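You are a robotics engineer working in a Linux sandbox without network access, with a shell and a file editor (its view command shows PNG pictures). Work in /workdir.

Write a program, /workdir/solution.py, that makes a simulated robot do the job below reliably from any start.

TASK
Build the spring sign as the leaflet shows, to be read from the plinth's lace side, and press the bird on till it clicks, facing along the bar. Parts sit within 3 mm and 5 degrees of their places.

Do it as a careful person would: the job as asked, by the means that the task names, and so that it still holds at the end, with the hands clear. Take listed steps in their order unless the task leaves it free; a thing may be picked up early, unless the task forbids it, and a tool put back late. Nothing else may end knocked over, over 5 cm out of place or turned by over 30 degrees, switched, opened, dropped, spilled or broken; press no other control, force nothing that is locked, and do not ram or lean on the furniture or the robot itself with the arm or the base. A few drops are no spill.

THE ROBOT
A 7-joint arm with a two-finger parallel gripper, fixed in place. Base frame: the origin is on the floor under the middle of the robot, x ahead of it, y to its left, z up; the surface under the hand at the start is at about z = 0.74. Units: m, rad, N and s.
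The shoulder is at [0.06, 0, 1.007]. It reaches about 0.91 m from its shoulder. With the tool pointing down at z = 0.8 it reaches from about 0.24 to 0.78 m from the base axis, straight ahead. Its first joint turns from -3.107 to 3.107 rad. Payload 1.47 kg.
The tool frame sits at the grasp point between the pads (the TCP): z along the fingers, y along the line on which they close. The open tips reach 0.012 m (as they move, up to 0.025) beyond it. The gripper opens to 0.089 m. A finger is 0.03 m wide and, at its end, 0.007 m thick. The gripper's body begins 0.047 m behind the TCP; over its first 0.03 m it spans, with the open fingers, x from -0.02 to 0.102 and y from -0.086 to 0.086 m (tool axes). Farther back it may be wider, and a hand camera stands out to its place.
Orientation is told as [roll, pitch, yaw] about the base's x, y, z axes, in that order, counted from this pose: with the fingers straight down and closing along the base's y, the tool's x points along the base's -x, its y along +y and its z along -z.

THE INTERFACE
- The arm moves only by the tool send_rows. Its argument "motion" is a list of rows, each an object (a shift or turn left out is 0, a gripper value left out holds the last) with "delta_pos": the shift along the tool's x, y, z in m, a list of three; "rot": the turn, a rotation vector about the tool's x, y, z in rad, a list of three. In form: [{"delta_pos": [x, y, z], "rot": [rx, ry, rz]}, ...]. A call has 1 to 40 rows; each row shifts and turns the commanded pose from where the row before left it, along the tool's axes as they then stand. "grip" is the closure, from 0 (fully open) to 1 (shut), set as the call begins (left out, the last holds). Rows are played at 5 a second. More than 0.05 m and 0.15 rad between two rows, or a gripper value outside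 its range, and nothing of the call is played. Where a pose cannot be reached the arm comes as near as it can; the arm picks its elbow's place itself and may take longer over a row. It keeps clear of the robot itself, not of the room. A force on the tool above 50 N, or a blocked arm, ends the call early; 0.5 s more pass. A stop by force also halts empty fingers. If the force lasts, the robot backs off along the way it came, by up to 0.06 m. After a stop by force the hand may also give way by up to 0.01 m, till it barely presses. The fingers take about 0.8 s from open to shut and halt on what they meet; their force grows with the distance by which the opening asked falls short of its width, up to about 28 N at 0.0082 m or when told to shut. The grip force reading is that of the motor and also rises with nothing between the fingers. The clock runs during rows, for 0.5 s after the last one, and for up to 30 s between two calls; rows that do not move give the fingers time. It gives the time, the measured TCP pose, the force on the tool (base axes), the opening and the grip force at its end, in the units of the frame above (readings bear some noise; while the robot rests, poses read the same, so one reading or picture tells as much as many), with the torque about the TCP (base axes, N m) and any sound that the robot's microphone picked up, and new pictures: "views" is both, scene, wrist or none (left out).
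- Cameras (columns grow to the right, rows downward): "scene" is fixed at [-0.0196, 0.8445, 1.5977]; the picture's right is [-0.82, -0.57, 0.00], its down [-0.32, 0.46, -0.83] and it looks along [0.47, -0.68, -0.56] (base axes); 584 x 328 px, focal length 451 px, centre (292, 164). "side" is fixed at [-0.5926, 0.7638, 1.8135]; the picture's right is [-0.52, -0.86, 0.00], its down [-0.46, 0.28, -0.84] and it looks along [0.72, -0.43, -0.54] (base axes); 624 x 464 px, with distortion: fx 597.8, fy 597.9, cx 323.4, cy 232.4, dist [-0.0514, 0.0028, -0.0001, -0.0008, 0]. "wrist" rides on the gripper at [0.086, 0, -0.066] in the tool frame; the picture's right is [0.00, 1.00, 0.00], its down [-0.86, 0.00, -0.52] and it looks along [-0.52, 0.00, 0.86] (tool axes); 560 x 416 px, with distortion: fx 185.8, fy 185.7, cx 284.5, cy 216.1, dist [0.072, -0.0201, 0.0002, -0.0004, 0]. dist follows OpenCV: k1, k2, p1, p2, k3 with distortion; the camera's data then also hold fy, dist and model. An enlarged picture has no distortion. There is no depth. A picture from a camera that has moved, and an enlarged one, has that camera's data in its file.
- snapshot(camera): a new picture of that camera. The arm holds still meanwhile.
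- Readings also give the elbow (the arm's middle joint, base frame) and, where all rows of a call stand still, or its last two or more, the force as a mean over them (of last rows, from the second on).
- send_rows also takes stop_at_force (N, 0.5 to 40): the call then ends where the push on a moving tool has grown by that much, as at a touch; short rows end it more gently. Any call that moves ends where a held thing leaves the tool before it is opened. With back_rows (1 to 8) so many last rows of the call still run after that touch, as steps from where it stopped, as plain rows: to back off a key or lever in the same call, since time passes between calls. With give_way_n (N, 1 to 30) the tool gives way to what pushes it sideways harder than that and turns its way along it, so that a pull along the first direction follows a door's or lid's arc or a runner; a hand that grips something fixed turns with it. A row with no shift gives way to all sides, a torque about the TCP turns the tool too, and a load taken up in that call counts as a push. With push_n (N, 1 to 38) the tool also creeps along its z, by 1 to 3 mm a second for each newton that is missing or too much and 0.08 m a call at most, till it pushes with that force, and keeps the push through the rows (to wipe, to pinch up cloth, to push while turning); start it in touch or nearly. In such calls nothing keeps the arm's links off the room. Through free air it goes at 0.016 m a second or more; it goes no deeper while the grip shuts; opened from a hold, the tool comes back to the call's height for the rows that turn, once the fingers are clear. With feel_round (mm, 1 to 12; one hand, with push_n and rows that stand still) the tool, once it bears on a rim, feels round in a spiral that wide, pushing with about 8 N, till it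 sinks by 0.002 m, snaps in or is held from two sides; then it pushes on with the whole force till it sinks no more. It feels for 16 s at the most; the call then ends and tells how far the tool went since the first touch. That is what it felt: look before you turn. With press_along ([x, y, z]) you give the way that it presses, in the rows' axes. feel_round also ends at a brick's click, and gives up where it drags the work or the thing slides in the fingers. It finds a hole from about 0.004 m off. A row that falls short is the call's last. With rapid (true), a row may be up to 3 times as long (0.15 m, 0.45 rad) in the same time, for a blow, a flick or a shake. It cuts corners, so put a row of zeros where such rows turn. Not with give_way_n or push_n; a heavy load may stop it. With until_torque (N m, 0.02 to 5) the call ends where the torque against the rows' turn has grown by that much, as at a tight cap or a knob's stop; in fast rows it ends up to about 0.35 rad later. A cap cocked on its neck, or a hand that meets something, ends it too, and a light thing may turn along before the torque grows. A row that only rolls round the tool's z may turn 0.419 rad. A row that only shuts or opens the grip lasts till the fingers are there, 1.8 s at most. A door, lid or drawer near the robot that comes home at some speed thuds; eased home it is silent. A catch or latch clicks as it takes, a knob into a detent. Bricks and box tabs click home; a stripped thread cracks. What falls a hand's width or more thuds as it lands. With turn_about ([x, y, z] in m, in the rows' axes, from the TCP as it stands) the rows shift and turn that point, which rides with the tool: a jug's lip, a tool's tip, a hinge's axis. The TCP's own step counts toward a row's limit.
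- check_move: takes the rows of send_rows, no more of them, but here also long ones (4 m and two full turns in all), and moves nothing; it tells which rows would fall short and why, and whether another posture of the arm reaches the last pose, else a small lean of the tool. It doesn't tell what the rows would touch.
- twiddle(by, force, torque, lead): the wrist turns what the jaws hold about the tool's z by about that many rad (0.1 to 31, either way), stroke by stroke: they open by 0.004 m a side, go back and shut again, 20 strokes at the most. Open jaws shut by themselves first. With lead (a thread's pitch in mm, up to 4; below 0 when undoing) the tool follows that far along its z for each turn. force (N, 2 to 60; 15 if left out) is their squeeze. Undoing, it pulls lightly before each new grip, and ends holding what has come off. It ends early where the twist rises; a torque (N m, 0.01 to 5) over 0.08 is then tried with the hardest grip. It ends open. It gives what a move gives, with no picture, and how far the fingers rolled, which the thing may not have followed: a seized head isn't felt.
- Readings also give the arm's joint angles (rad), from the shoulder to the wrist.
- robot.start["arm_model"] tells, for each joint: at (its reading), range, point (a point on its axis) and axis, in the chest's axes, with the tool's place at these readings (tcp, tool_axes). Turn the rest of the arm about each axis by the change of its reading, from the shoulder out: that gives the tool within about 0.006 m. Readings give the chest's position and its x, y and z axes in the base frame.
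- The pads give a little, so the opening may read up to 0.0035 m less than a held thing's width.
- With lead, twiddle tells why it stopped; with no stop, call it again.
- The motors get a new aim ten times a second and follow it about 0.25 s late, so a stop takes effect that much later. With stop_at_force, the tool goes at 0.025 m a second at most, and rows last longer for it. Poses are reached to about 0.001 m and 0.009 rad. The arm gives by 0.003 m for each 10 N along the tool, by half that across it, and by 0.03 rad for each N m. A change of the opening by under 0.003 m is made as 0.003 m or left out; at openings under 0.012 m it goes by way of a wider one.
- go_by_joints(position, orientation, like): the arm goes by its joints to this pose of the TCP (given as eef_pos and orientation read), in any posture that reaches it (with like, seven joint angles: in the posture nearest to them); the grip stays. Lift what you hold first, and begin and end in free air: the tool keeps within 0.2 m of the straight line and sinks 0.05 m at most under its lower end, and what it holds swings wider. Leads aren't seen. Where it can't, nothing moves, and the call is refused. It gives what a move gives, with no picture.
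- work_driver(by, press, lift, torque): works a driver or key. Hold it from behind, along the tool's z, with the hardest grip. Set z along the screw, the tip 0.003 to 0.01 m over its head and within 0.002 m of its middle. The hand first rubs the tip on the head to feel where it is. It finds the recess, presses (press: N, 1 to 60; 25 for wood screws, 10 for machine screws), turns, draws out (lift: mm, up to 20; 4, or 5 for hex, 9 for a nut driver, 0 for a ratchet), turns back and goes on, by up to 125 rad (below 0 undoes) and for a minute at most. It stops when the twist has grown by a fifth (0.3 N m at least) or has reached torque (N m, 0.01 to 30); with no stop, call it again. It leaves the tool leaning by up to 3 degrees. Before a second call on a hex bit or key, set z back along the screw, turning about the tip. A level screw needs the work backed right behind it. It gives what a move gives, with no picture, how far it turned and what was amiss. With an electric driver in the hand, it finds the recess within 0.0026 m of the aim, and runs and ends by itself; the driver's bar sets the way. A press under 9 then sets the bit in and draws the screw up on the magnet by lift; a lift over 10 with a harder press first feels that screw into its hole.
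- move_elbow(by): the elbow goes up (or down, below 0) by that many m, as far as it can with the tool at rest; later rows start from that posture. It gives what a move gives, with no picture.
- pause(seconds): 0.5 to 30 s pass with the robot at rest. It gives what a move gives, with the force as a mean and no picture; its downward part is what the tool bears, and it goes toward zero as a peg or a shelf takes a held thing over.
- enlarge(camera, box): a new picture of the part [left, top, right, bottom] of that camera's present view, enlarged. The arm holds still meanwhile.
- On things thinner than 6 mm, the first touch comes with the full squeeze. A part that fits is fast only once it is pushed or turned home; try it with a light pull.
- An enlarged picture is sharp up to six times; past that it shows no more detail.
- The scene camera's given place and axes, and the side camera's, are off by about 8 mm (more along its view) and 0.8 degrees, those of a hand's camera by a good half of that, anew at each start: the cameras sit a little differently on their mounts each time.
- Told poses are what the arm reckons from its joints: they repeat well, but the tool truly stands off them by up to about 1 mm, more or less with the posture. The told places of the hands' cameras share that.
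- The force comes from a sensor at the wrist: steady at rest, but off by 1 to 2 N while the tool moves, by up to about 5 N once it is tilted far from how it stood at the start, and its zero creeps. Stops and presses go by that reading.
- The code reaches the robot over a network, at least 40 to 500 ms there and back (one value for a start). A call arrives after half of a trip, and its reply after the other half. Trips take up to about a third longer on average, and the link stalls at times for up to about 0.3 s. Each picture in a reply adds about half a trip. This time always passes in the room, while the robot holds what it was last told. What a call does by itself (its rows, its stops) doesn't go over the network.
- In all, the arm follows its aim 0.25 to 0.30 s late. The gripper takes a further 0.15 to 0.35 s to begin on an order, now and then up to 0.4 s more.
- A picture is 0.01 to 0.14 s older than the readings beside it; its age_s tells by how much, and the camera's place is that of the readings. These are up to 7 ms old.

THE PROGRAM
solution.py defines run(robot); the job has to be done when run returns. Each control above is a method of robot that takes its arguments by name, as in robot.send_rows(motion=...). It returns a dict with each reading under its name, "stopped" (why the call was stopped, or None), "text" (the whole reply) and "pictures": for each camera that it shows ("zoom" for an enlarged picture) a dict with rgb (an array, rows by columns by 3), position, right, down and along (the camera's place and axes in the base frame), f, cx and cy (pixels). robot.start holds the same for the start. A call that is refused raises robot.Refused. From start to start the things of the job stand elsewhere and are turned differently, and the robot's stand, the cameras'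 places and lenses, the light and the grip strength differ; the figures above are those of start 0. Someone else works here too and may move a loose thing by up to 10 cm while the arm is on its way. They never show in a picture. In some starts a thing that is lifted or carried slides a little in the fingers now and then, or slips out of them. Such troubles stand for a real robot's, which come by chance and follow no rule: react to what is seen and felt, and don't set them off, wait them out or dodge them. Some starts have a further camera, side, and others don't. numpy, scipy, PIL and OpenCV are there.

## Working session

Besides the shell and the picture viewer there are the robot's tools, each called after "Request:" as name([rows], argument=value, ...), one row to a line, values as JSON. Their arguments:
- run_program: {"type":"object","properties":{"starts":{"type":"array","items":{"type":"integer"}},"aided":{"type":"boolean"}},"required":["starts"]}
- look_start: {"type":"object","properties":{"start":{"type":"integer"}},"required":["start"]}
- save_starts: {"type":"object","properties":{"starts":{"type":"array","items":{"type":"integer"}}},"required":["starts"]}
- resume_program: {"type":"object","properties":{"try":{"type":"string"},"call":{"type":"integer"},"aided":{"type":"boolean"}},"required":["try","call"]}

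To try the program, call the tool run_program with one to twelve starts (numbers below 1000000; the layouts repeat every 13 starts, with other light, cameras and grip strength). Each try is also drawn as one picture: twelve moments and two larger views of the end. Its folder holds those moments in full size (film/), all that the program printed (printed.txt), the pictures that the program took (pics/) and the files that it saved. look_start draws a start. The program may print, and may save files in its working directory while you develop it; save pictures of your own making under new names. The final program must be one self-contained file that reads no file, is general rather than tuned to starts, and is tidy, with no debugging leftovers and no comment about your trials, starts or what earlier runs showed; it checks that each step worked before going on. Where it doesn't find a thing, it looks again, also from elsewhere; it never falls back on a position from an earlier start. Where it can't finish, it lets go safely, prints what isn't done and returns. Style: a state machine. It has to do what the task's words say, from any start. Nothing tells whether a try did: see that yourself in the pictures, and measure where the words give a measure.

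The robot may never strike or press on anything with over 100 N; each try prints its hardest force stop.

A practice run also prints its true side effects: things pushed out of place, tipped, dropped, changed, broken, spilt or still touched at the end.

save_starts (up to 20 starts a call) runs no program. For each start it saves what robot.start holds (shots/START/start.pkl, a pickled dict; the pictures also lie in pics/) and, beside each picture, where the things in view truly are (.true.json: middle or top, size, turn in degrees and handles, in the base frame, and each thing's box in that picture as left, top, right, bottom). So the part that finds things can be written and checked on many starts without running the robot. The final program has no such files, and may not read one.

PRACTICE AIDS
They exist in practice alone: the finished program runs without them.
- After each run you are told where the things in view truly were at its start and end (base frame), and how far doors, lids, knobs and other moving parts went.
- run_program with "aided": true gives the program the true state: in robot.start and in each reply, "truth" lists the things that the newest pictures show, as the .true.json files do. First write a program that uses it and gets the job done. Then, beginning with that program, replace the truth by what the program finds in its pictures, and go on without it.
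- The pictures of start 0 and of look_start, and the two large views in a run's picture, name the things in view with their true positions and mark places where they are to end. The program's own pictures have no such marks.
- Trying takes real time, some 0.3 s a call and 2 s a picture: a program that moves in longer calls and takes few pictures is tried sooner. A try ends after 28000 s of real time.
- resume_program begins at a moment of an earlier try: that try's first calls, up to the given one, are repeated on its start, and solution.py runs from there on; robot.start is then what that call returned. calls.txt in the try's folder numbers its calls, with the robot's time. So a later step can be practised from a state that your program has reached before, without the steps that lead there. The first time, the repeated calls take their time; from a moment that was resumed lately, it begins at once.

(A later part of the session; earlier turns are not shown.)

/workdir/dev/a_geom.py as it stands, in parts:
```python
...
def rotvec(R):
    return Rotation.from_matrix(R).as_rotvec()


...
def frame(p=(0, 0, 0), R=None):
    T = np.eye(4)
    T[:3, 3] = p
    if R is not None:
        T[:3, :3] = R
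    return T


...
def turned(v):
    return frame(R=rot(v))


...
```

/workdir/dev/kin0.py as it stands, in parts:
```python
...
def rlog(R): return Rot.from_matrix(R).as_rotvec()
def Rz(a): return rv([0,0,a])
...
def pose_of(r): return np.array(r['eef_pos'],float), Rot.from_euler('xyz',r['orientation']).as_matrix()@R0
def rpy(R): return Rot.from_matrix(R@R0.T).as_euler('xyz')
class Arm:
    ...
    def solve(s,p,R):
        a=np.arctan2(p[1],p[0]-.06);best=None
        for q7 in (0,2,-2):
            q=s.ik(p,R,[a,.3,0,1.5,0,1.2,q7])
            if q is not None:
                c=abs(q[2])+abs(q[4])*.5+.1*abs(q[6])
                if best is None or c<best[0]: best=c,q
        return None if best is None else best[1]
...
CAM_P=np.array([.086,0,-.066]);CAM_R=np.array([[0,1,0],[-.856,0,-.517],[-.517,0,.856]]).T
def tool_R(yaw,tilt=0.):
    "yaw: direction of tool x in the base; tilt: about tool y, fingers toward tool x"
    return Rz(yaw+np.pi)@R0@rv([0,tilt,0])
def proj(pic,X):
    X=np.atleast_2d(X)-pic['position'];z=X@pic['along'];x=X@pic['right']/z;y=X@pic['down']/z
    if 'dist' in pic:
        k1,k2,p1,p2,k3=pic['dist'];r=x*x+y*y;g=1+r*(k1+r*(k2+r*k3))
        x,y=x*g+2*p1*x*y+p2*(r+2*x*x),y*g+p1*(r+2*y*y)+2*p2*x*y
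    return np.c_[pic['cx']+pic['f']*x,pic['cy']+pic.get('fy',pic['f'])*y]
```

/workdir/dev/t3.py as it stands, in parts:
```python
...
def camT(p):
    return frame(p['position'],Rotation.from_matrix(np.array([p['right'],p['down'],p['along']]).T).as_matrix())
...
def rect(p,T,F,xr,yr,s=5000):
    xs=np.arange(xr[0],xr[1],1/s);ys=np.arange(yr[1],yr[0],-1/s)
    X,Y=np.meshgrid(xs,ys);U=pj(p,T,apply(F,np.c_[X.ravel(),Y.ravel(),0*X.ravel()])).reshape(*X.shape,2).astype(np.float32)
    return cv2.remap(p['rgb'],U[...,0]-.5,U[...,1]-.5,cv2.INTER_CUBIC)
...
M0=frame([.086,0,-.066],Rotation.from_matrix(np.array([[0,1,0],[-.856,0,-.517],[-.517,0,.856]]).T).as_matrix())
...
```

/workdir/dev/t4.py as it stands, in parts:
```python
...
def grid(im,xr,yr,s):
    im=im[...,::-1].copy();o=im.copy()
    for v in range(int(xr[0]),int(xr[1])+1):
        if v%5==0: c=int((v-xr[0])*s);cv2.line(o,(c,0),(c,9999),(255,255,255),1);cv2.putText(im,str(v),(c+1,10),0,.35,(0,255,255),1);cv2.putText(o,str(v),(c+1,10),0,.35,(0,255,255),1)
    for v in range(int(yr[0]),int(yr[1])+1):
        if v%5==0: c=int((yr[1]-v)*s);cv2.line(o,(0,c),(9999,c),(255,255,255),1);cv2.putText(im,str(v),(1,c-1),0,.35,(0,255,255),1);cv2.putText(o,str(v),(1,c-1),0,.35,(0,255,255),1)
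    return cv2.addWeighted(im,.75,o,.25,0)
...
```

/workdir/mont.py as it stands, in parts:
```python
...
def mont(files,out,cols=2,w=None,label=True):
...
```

View /workdir/v/a.png

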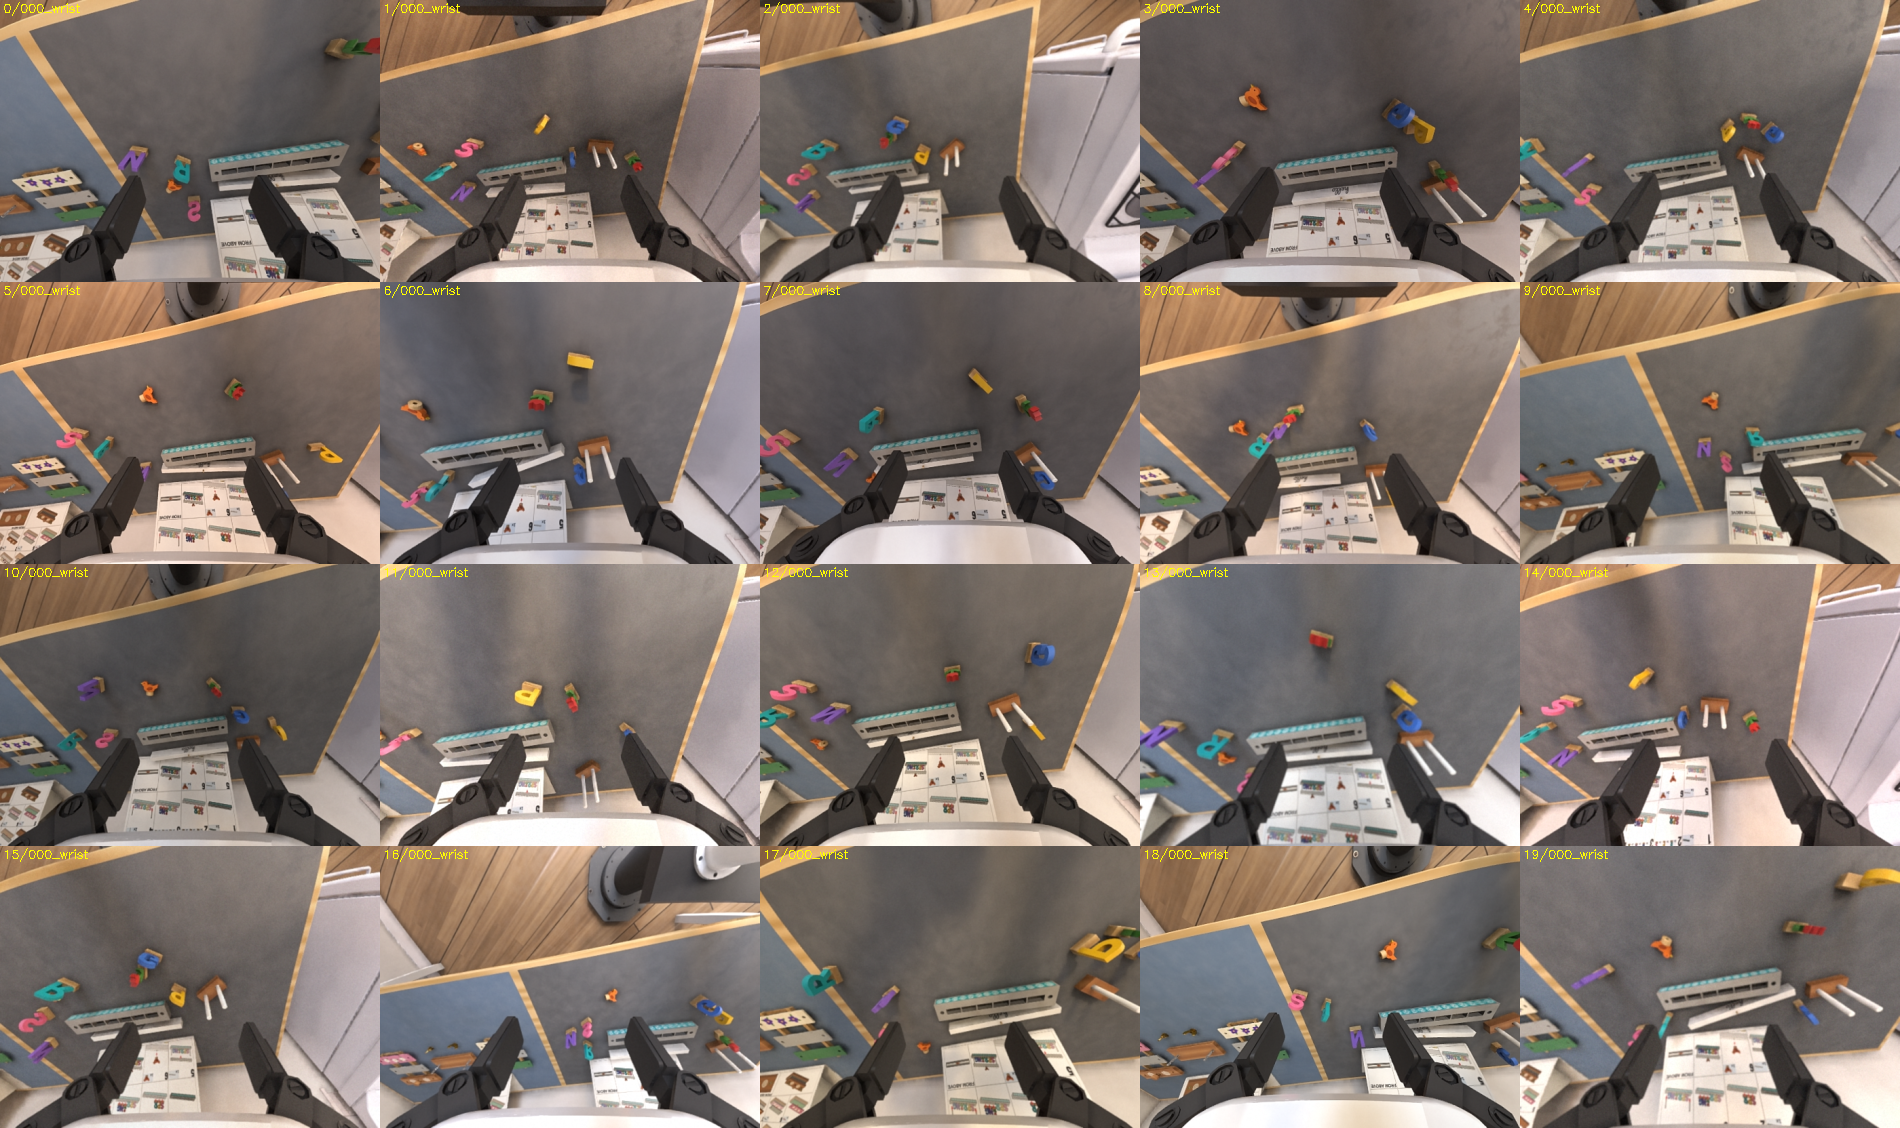

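```bash
cd /workdir; D=runs/006_start0; python3 - <<E
import pickle,cv2,sys
sys.argv=['x']
__name__='x';exec(open('dev/t4.py').read())
L=pickle.load(open('$D/log.pkl','rb'));ims=[]
for l in L:
    T=frame(l['p'],l['R']);Tc=camT(l['pic']);print(l['w'],l['pic']['f'])
    k=abs(Tc[:3,2]@T[:3,0])>.7
    F=T@(frame(R=np.array([[0,1,0],[0,0,1],[1,0,0.]]).T) if k else turned([np.pi/2,0,0]))
    if l['pic']['f']>1000: ims.append(grid(rect(l['pic'],Tc,F,(-.1,.1) if k else (-.07,.13),(-.1,.04),3000),(-100,100)if k else (-70,130),(-100,40),3))
mont(ims,'v/a.png',3)
for s in range(20):
    d=pickle.load(open(f'shots/{s}/start.pkl','rb'));T=frame(d['eef_pos'],Rotation.from_euler('xyz',d['orientation']).as_matrix()@np.diag([-1.,1,-1]))
    M=inv(T)@camT(d['pictures']['wrist']);print(s,M[:3,3]*1000,np.degrees(rotvec(M0[:3,:3].T@M[:3,:3])),[d['pictures']['wrist'][k] for k in('f','cx','cy','dist')])
E
cat > dev/e4.py <<'E'
np.set_printoptions(suppress=True,linewidth=200,precision=1)
def run(robot):
    r=robot.start;arm=Arm(r);log=[]
    def go(p,R):
        nonlocal r
        q=arm.solve(np.array(p),R)
        r=robot.go_by_joints(position=list(map(float,p)),orientation=rpy(R).tolist(),like=q.tolist())
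    p,R=np.array([.6203,.1002,.9004]),tool_R(-1.38)
    go(p,R);q0=np.array(r['joint angles']);c=np.zeros(6)
    def step(d,n,**k):
        nonlocal r,c
        for i in range(n):
            r=robot.send_rows(motion=[{'delta_pos':(R.T@d[:3]).tolist(),'rot':(R.T@d[3:]).tolist()}],**k);c+=d
            pp,RR=pose_of(r);print(c*1000,np.r_[pp-p,rlog(RR@R.T)]*1000,((r['joint angles']-q0)*1000).round().astype(int))
    E=np.eye(6)
    step(E[0]*.0002,10);step(-E[0]*.0002,8);step(E[2]*-.0003,8);step(E[5]*.002,9);step(E[5]*-.002,6);step(E[3]*.002,8);step(E[1]*.0002,8,stop_at_force=5)
E
cat dev/kin0.py dev/e4.py > solution.py
```

```text
0.0887 1642.1
0.0527 1642.1
0.0267 1642.1
0.012 1642.1
0.012 680.0
0.0267 1642.1
0.0267 680.0
0 [ 85.6  -0.2 -67.1] [-0.013  0.125  0.05 ] [185.8, 284.5, 216.1, array([ 0.072, -0.02 ,  0.   , -0.   ,  0.   ])]
1 [ 87.399   0.35  -67.2  ] [ 0.013 -0.061  0.108] [185.8, 284.5, 216.1, array([ 0.072, -0.02 ,  0.   , -0.   ,  0.   ])]
2 [ 86.3   0.6 -67.1] [ 0.029 -0.015 -0.053] [185.8, 284.5, 216.1, array([ 0.072, -0.02 ,  0.   , -0.   ,  0.   ])]
3 [ 86.267  -0.561 -67.072] [0.107 0.055 0.152] [185.8, 284.5, 216.1, array([ 0.072, -0.02 ,  0.   , -0.   ,  0.   ])]
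4 [ 86.198  -0.625 -66.701] [ 0.026 -0.063 -0.035] [185.8, 284.5, 216.1, array([ 0.072, -0.02 ,  0.   , -0.   ,  0.   ])]
5 [ 86.      0.072 -66.7  ] [0.051 0.035 0.051] [185.8, 284.5, 216.1, array([ 0.072, -0.02 ,  0.   , -0.   ,  0.   ])]
6 [ 85.801   0.095 -66.9  ] [-0.054 -0.003 -0.062] [185.8, 284.5, 216.1, array([ 0.072, -0.02 ,  0.   , -0.   ,  0.   ])]
7 [ 86.3  -0.8 -67.2] [ 0.008  0.016 -0.024] [185.8, 284.5, 216.1, array([ 0.072, -0.02 ,  0.   , -0.   ,  0.   ])]
8 [ 86.566  -0.664 -67.177] [-0.006 -0.049  0.012] [185.8, 284.5, 216.1, array([ 0.072, -0.02 ,  0.   , -0.   ,  0.   ])]
9 [ 86.265   0.473 -67.073] [ 0.078  0.038 -0.032] [185.8, 284.5, 216.1, array([ 0.072, -0.02 ,  0.   , -0.   ,  0.   ])]
10 [ 87.101   0.46  -66.999] [-0.059  0.021 -0.072] [185.8, 284.5, 216.1, array([ 0.072, -0.02 ,  0.   , -0.   ,  0.   ])]
11 [ 86.    0.2 -67. ] [-0.008 -0.04   0.02 ] [185.8, 284.5, 216.1, array([ 0.072, -0.02 ,  0.   , -0.   ,  0.   ])]
12 [ 86.2  -0.8 -67. ] [-0.003 -0.07  -0.002] [185.8, 284.5, 216.1, array([ 0.072, -0.02 ,  0.   , -0.   ,  0.   ])]
13 [ 85.4    -0.133 -67.4  ] [0.016 0.003 0.028] [185.8, 284.5, 216.1, array([ 0.072, -0.02 ,  0.   , -0.   ,  0.   ])]
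14 [ 87.101   0.192 -67.001] [ 0.041 -0.002  0.068] [185.8, 284.5, 216.1, array([ 0.072, -0.02 ,  0.   , -0.   ,  0.   ])]
15 [ 86.8    -0.434 -67.099] [0.005 0.007 0.065] [185.8, 284.5, 216.1, array([ 0.072, -0.02 ,  0.   , -0.   ,  0.   ])]
16 [ 86.9  -0.7 -66.8] [-0.134 -0.017  0.029] [185.8, 284.5, 216.1, array([ 0.072, -0.02 ,  0.   , -0.   ,  0.   ])]
17 [ 86.101  -0.514 -66.9  ] [ 0.033  0.056 -0.082] [185.8, 284.5, 216.1, array([ 0.072, -0.02 ,  0.   , -0.   ,  0.   ])]
18 [ 86.865   0.44  -67.175] [0.086 0.047 0.027] [185.8, 284.5, 216.1, array([ 0.072, -0.02 ,  0.   , -0.   ,  0.   ])]
19 [ 87.1   -0.26 -67.1 ] [-0.18  -0.018  0.052] [185.8, 284.5, 216.1, array([ 0.072, -0.02 ,  0.   , -0.   ,  0.   ])]
```

Request:
run_program(starts=[0], aided=true)

```text
start 0: the program ran to its end; ended at 54 s after 58 calls; force stops 0; side effects: none; picture: runs/007_start0/film.png
truly, at the start (base frame, m): pink letter middle [0.819, -0.216, 0.782], turned 98.0 degrees; yellow letter middle [0.482, 0.239, 0.782], turned 58.0 degrees; teal letter middle [0.64, -0.251, 0.782], turned -117.0 degrees; wooden tulip middle [0.376, 0.057, 0.783], turned -104.0 degrees; purple letter middle [0.603, -0.372, 0.782], turned -102.0 degrees; blue letter middle [0.553, 0.27, 0.782], turned 149.0 degrees; sign post middle [0.647, 0.361, 0.806], turned -83.0 degrees; sign post middle [0.653, 0.312, 0.806], turned -83.0 degrees; hello bar middle [0.707, 0.036, 0.762], turned -83.0 degrees; wooden bird middle [0.748, -0.291, 0.749], turned -129.0 degrees; sign plinth middle [0.637, 0.005, 0.756], turned -79.0 degrees
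truly, at the end (base frame, m): pink letter middle [0.819, -0.216, 0.782], turned 98.0 degrees; yellow letter middle [0.482, 0.239, 0.782], turned 58.0 degrees; teal letter middle [0.64, -0.251, 0.782], turned -117.0 degrees; wooden tulip middle [0.376, 0.057, 0.783], turned -104.0 degrees; purple letter middle [0.603, -0.372, 0.782], turned -102.0 degrees; blue letter middle [0.553, 0.27, 0.782], turned 149.0 degrees; sign post middle [0.647, 0.361, 0.806], turned -83.0 degrees; sign post middle [0.653, 0.312, 0.806], turned -83.0 degrees; hello bar middle [0.707, 0.036, 0.762], turned -83.0 degrees; wooden bird middle [0.748, -0.291, 0.749], turned -129.0 degrees; sign plinth middle [0.637, 0.005, 0.756], turned -79.0 degrees; spring sign leaflet middle [0.887, 0.07, 0.873], turned -80.0 degrees; post holder middle [0.65, 0.337, 0.752], turned -83.0 degrees
] [-1  2  2  4  0 -6 -5]
[ 0.4  0.  -2.4  0.   0.  10. ] [ 0.3  0.2 -2.1  3.3 -1.4  6.4] [-1  2  2  4  0 -6 -5]
[ 0.4  0.  -2.4  0.   0.  12. ] [ 0.3  0.2 -2.1  3.3 -1.4  6.4] [-1  2  2  4  0 -6 -5]
[ 0.4  0.  -2.4  0.   0.  14. ] [ 0.4  0.2 -2.   4.1 -0.2 15.4] [ -3   2   4   4   0  -6 -14]
[ 0.4  0.  -2.4  0.   0.  16. ] [ 0.3  0.2 -2.1  4.1 -0.2 15.4] [ -3   2   4   4   0  -6 -14]
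[ 0.4  0.  -2.4  0.   0.  18. ] [ 0.3  0.2 -2.1  4.1 -0.2 15.4] [ -3   2   4   4   0  -6 -14]
[ 0.4  0.  -2.4  0.   0.  16. ] [ 0.3  0.2 -2.1  4.1 -0.2 15.4] [ -3   2   4   4   0  -6 -14]
[ 0.4  0.  -2.4  0.   0.  14. ] [ 0.3  0.2 -2.1  4.1 -0.2 15.4] [ -3   2   2   4   0  -6 -14]
[ 0.4  0.  -2.4  0.   0.  12. ] [ 0.3  0.2 -2.1  4.1 -0.2 15.4] [ -3   2   2   4   0  -6 -14]
[ 0.4  0.  -2.4  0.   0.  10. ] [ 0.3  0.2 -2.1  4.1 -0.2 15.4] [ -3   2   2   4   0  -6 -14]
[ 0.4  0.  -2.4  0.   0.   8. ] [ 0.3  0.3 -2.   4.3 -1.2  6.4] [-1  2  2  4  0 -6 -7]
[ 0.4  0.  -2.4  0.   0.   6. ] [ 0.3  0.2 -2.   4.3 -1.2  6.4] [-1  2  2  4  0 -6 -5]
[ 0.4  0.  -2.4  2.   0.   6. ] [ 0.3  0.2 -2.   4.3 -1.2  6.4] [-1  2  2  4  0 -6 -5]
[ 0.4  0.  -2.4  4.   0.   6. ] [ 0.3  0.2 -2.   4.3 -1.2  6.4] [-1  2  2  4  0 -6 -5]
[ 0.4  0.  -2.4  6.   0.   6. ] [ 0.3  0.2 -2.   4.3 -1.2  6.4] [-1  2  2  4  0 -6 -5]
[ 0.4  0.  -2.4  8.   0.   6. ] [ 0.3  0.2 -2.   4.3 -1.2  6.4] [-1  2  2  4  0 -6 -5]
[ 0.4  0.  -2.4 10.   0.   6. ] [ 0.3  0.2 -2.1  4.3 -1.2  6.4] [-1  2  2  4  0 -6 -5]
[ 0.4  0.  -2.4 12.   0.   6. ] [ 0.4  0.1 -2.1 11.4  4.3  6.4] [ -7   3   4  -1   9   0 -14]
[ 0.4  0.  -2.4 14.   0.   6. ] [ 0.4  0.2 -2.  11.4  4.3  6.4] [ -7   3   4  -1   9   1 -14]
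[ 0.4  0.  -2.4 16.   0.   6. ] [ 0.4  0.2 -2.  11.4  4.3  6.4] [ -7   3   4  -1   9   1 -14]
[ 0.4  0.2 -2.4 16.   0.   6. ] [ 0.4  0.2 -2.  11.4  4.3  6.4] [ -7   3   4  -1   9   1 -14]
[ 0.4  0.4 -2.4 16.   0.   6. ] [ 0.4  0.2 -2.  11.4  4.3  6.4] [ -7   3   4  -1   9   1 -14]
[ 0.4  0.6 -2.4 16.   0.   6. ] [ 0.4  0.1 -2.  11.4  4.3  6.4] [ -7   3   4  -1   9   1 -14]
[ 0.4  0.8 -2.4 16.   0.   6. ] [ 0.4  0.2 -2.  11.4  4.3  6.4] [ -7   3   4  -1   9   1 -14]
[ 0.4  1.  -2.4 16.   0.   6. ] [-0.3  1.2 -1.9 11.4  4.3  6.4] [ -5   2   4   2   9   0 -12]
[ 0.4  1.2 -2.4 16.   0.   6. ] [-0.3  1.1 -1.9 11.4  4.3  6.4] [ -5   2   4   0   9   0 -12]
[ 0.4  1.4 -2.4 16.   0.   6. ] [-0.3  1.1 -1.9 11.4  4.3  6.4] [ -5   2   4   0   9   0 -12]
[ 0.4  1.6 -2.4 16.   0.   6. ] [ 0.5  1.6 -2.1 11.4  4.3  6.4] [ -3   5   4  -3   9   1 -10]
```

```bash
cd /workdir; D=$(ls -d runs/* | tail -1); cat $D/printed.txt
```

```text
[0.2 0.  0.  0.  0.  0. ] [-0.1  0.  -0.2  3.3 -1.4 -2.6] [-1 -2  0  2  0 -2  2]
[0.4 0.  0.  0.  0.  0. ] [ 0.  -0.1 -0.2  3.3 -1.4 -2.6] [-1 -2  0  2  0  0  2]
[0.6 0.  0.  0.  0.  0. ] [ 0.  -0.1 -0.2  3.3 -1.4 -2.6] [-1 -2  0  2  0  0  2]
[0.8 0.  0.  0.  0.  0. ] [ 0.  -0.1 -0.2  3.3 -1.4 -2.6] [-1 -2  0  2  0  0  2]
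[1. 0. 0. 0. 0. 0.] [ 0.6  0.7 -0.2  3.3 -1.4 -2.6] [ 0  2  0 -1  0  0  4]
[1.2 0.  0.  0.  0.  0. ] [ 0.7  0.6 -0.1  3.3 -1.4 -2.6] [ 0  2  0 -1  0  0  4]
[1.4 0.  0.  0.  0.  0. ] [ 0.7  0.6 -0.1  3.3 -1.4 -2.6] [ 0  2  0 -1  0  0  4]
[1.6 0.  0.  0.  0.  0. ] [ 1.4 -0.2 -0.2  3.3 -1.4 -2.6] [-1  3  0 -5  0  1  2]
[1.8 0.  0.  0.  0.  0. ] [ 1.4 -0.1 -0.2  3.3 -1.4 -2.6] [-1  3  0 -5  0  1  2]
[2. 0. 0. 0. 0. 0.] [ 1.3 -0.1 -0.2  3.3 -1.4 -2.6] [-1  3  0 -5  0  1  2]
[1.8 0.  0.  0.  0.  0. ] [ 1.3 -0.1 -0.2  3.3 -1.4 -2.6] [-1  3  0 -5  0  1  2]
[1.6 0.  0.  0.  0.  0. ] [ 1.3 -0.1 -0.2  3.3 -1.4 -2.6] [-1  3  0 -5  0  1  2]
[1.4 0.  0.  0.  0.  0. ] [ 1.4 -0.1 -0.2  3.3 -1.4 -2.6] [-1  3  0 -5  0  1  2]
[1.2 0.  0.  0.  0.  0. ] [ 1.4 -0.1 -0.2  3.3 -1.4 -2.6] [-1  3  0 -5  0  1  2]
[1. 0. 0. 0. 0. 0.] [ 1.4 -0.1 -0.2  3.3 -1.4 -2.6] [-1  3  0 -5  0  1  2]
[0.8 0.  0.  0.  0.  0. ] [ 1.3 -0.1 -0.2  3.3 -1.4 -2.6] [-1  3  0 -5  0  1  2]
[0.6 0.  0.  0.  0.  0. ] [ 0.1  0.2 -0.1  3.3 -1.4 -2.6] [ 0 -2  0  2  0  0  2]
[0.4 0.  0.  0.  0.  0. ] [ 0.2  0.1 -0.2  3.3 -1.4 -2.6] [-1 -2  0  2  0  0  2]
[ 0.4  0.  -0.3  0.   0.   0. ] [ 0.2  0.2 -0.2  3.3 -1.4 -2.6] [-1 -2  0  2  0  0  2]
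[ 0.4  0.  -0.6  0.   0.   0. ] [ 0.2  0.2 -0.2  3.3 -1.4 -2.6] [-1 -2  0  2  0  0  2]
[ 0.4  0.  -0.9  0.   0.   0. ] [ 0.2  0.1 -1.2  3.3 -1.4 -2.6] [ 0  0  0  4  0 -4  2]
[ 0.4  0.  -1.2  0.   0.   0. ] [ 0.3  0.1 -0.8  3.3 -1.4 -2.6] [ 0  0  0  2  0 -2  2]
[ 0.4  0.  -1.5  0.   0.   0. ] [ 0.2  0.1 -0.9  3.3 -1.4 -2.6] [ 0  0  0  2  0 -2  2]
[ 0.4  0.  -1.8  0.   0.   0. ] [ 0.3  0.2 -2.2  3.3 -1.4 -2.6] [ 0  2  0  4  0 -6  2]
[ 0.4  0.  -2.1  0.   0.   0. ] [ 0.3  0.2 -2.1  3.3 -1.4 -2.6] [ 0  2  0  4  0 -6  2]
[ 0.4  0.  -2.4  0.   0.   0. ] [ 0.3  0.2 -2.1  3.3 -1.4 -2.6] [ 0  2  0  4  0 -6  2]
[ 0.4  0.  -2.4  0.   0.   2. ] [ 0.3  0.2 -2.1  3.3 -1.4 -2.6] [ 0  2  0  4  0 -6  2]
[ 0.4  0.  -2.4  0.   0.   4. ] [ 0.3  0.2 -2.1  3.3 -1.4  6.4] [-1  2  2  4  0 -6 -5]
[ 0.4  0.  -2.4  0.   0.   6. ] [ 0.3  0.2 -2.1  3.3 -1.4  6.4] [-1  2  2  4  0 -6 -5]
[ 0.4  0.  -2.4  0.   0.   8. ] [ 0.3  0.2 -2.1  3.3 -1.4  6.4] [-1  2  2  4  0 -6 -5]
[ 0.4  0.  -2.4  0.   0.  10. ] [ 0.3  0.2 -2.1  3.3 -1.4  6.4] [-1  2  2  4  0 -6 -5]
[ 0.4  0.  -2.4  0.   0.  12. ] [ 0.3  0.2 -2.1  3.3 -1.4  6.4] [-1  2  2  4  0 -6 -5]
[ 0.4  0.  -2.4  0.   0.  14. ] [ 0.4  0.2 -2.   4.1 -0.2 15.4] [ -3   2   4   4   0  -6 -14]
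[ 0.4  0.  -2.4  0.   0.  16. ] [ 0.3  0.2 -2.1  4.1 -0.2 15.4] [ -3   2   4   4   0  -6 -14]
[ 0.4  0.  -2.4  0.   0.  18. ] [ 0.3  0.2 -2.1  4.1 -0.2 15.4] [ -3   2   4   4   0  -6 -14]
[ 0.4  0.  -2.4  0.   0.  16. ] [ 0.3  0.2 -2.1  4.1 -0.2 15.4] [ -3   2   4   4   0  -6 -14]
[ 0.4  0.  -2.4  0.   0.  14. ] [ 0.3  0.2 -2.1  4.1 -0.2 15.4] [ -3   2   2   4   0  -6 -14]
[ 0.4  0.  -2.4  0.   0.  12. ] [ 0.3  0.2 -2.1  4.1 -0.2 15.4] [ -3   2   2   4   0  -6 -14]
[ 0.4  0.  -2.4  0.   0.  10. ] [ 0.3  0.2 -2.1  4.1 -0.2 15.4] [ -3   2   2   4   0  -6 -14]
[ 0.4  0.  -2.4  0.   0.   8. ] [ 0.3  0.3 -2.   4.3 -1.2  6.4] [-1  2  2  4  0 -6 -7]
[ 0.4  0.  -2.4  0.   0.   6. ] [ 0.3  0.2 -2.   4.3 -1.2  6.4] [-1  2  2  4  0 -6 -5]
[ 0.4  0.  -2.4  2.   0.   6. ] [ 0.3  0.2 -2.   4.3 -1.2  6.4] [-1  2  2  4  0 -6 -5]
[ 0.4  0.  -2.4  4.   0.   6. ] [ 0.3  0.2 -2.   4.3 -1.2  6.4] [-1  2  2  4  0 -6 -5]
[ 0.4  0.  -2.4  6.   0.   6. ] [ 0.3  0.2 -2.   4.3 -1.2  6.4] [-1  2  2  4  0 -6 -5]
[ 0.4  0.  -2.4  8.   0.   6. ] [ 0.3  0.2 -2.   4.3 -1.2  6.4] [-1  2  2  4  0 -6 -5]
[ 0.4  0.  -2.4 10.   0.   6. ] [ 0.3  0.2 -2.1  4.3 -1.2  6.4] [-1  2  2  4  0 -6 -5]
[ 0.4  0.  -2.4 12.   0.   6. ] [ 0.4  0.1 -2.1 11.4  4.3  6.4] [ -7   3   4  -1   9   0 -14]
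[ 0.4  0.  -2.4 14.   0.   6. ] [ 0.4  0.2 -2.  11.4  4.3  6.4] [ -7   3   4  -1   9   1 -14]
[ 0.4  0.  -2.4 16.   0.   6. ] [ 0.4  0.2 -2.  11.4  4.3  6.4] [ -7   3   4  -1   9   1 -14]
[ 0.4  0.2 -2.4 16.   0.   6. ] [ 0.4  0.2 -2.  11.4  4.3  6.4] [ -7   3   4  -1   9   1 -14]
[ 0.4  0.4 -2.4 16.   0.   6. ] [ 0.4  0.2 -2.  11.4  4.3  6.4] [ -7   3   4  -1   9   1 -14]
[ 0.4  0.6 -2.4 16.   0.   6. ] [ 0.4  0.1 -2.  11.4  4.3  6.4] [ -7   3   4  -1   9   1 -14]
[ 0.4  0.8 -2.4 16.   0.   6. ] [ 0.4  0.2 -2.  11.4  4.3  6.4] [ -7   3   4  -1   9   1 -14]
[ 0.4  1.  -2.4 16.   0.   6. ] [-0.3  1.2 -1.9 11.4  4.3  6.4] [ -5   2   4   2   9   0 -12]
[ 0.4  1.2 -2.4 16.   0.   6. ] [-0.3  1.1 -1.9 11.4  4.3  6.4] [ -5   2   4   0   9   0 -12]
[ 0.4  1.4 -2.4 16.   0.   6. ] [-0.3  1.1 -1.9 11.4  4.3  6.4] [ -5   2   4   0   9   0 -12]
[ 0.4  1.6 -2.4 16.   0.   6. ] [ 0.5  1.6 -2.1 11.4  4.3  6.4] [ -3   5   4  -3   9   1 -10]
```

View /workdir/v/a.png

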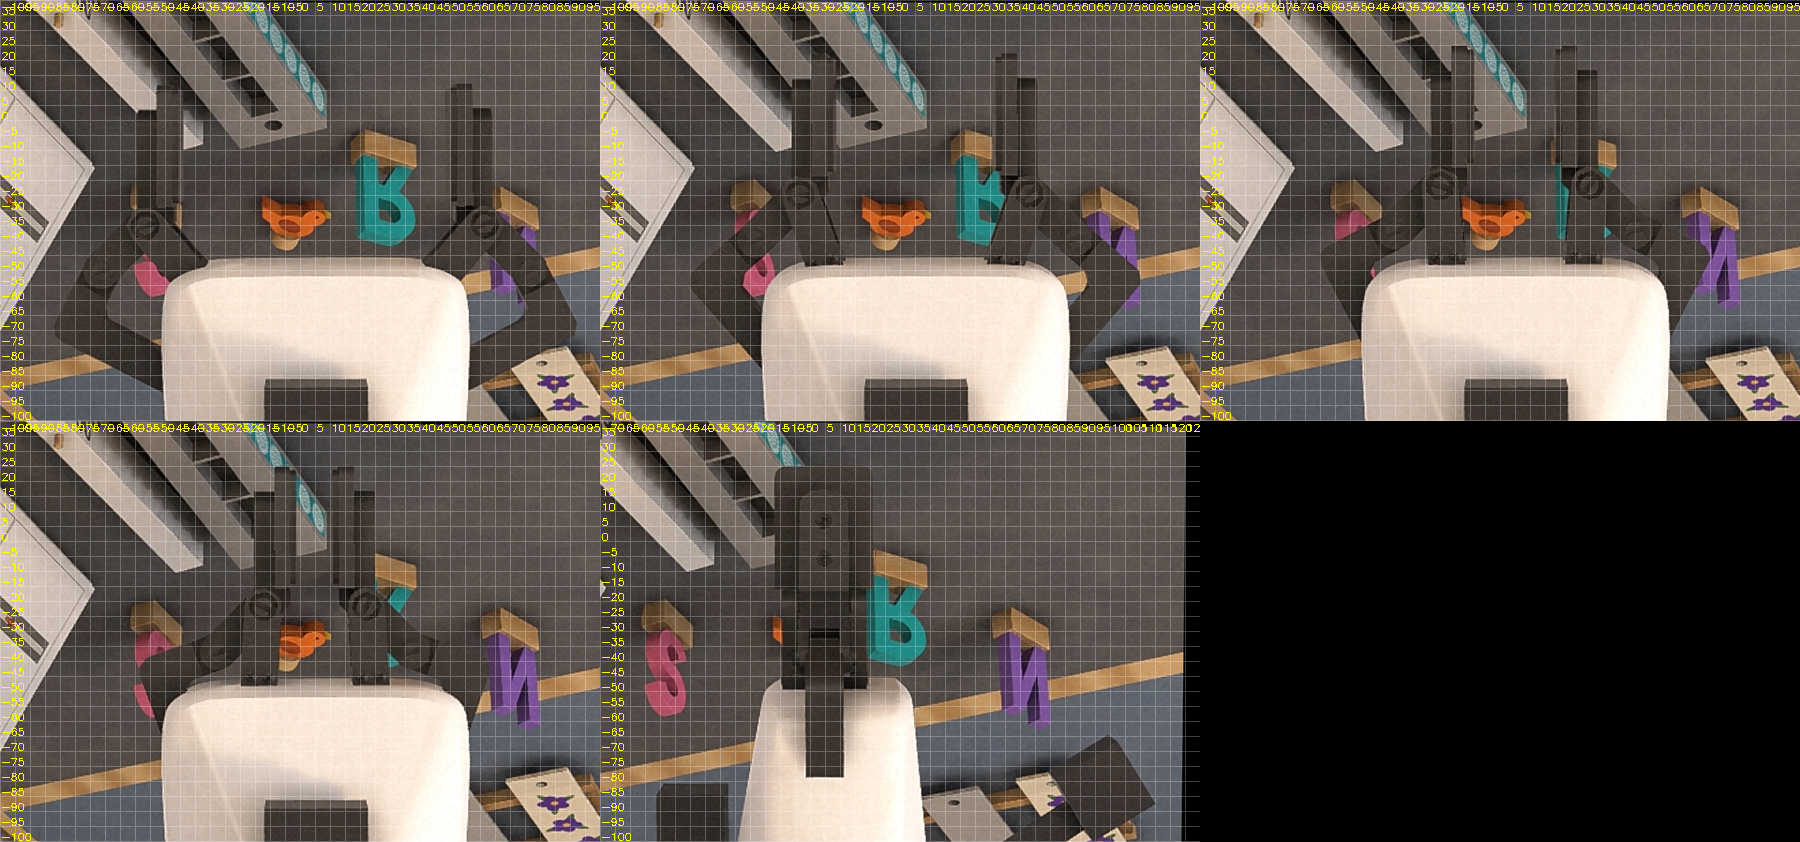

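```bash
cd /workdir; cat > dev/e5.py <<'E'
def run(robot):
    r=robot.start;arm=Arm(r);log=[];T={}
    def go(p,R):
        nonlocal r
        q=arm.solve(np.array(p),R)
        r=robot.go_by_joints(position=list(map(float,p)),orientation=rpy(R).tolist(),like=q.tolist())
        r=robot.pause(seconds=.5)
    def shot(tag,box=(0,0,560,416)):
        z=robot.enlarge(camera='wrist',box=[int(b) for b in box])
        for t in z['truth']: T[t['name']+(str(t['centre']) if t['name']=='sign post' else '')]=t
        log.append(dict(tag=tag,p=pose_of(r)[0],R=pose_of(r)[1],pic=z['pictures']['zoom'],w=r['grip_width']))
    for y in (.27,-.27,0):
        go(np.array([.46,y,1.04]),tool_R(0,.54));shot('survey')
    c=np.array([.637,.005,.772]);a=np.radians(-79)
    if 'sign plinth' in T: c[:2]=T['sign plinth']['centre'][:2]
    for az,tilt,off,d in[(0,0,.3,.26),(np.pi,0,.3,.26),(np.pi/2,.6,-.25,.27),(-np.pi/2,0,.55,.3),(.5,.5,0,.28),(np.pi-.5,-.3,.6,.3)]:
        az+=a;R=tool_R(az,tilt);cam=c+d*np.array([np.sin(off)*np.cos(az),np.sin(off)*np.sin(az),np.cos(off)])
        go(cam-R@CAM_P,R)
        s=robot.snapshot(camera='wrist')['pictures']['wrist']
        U=proj(s,[c+Rz(a)@[x,y,0] for x in(-.19,.19) for y in(-.05,.05)]);lo=np.maximum(U.min(0),0);hi=np.minimum(U.max(0),[560,416])
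        shot('cal',[*lo,*hi])
    shot('wide')
    pickle.dump((log,T),open('log.pkl','wb'))
E
cat dev/kin0.py dev/e5.py > solution.py
```

```text
(no output)
```

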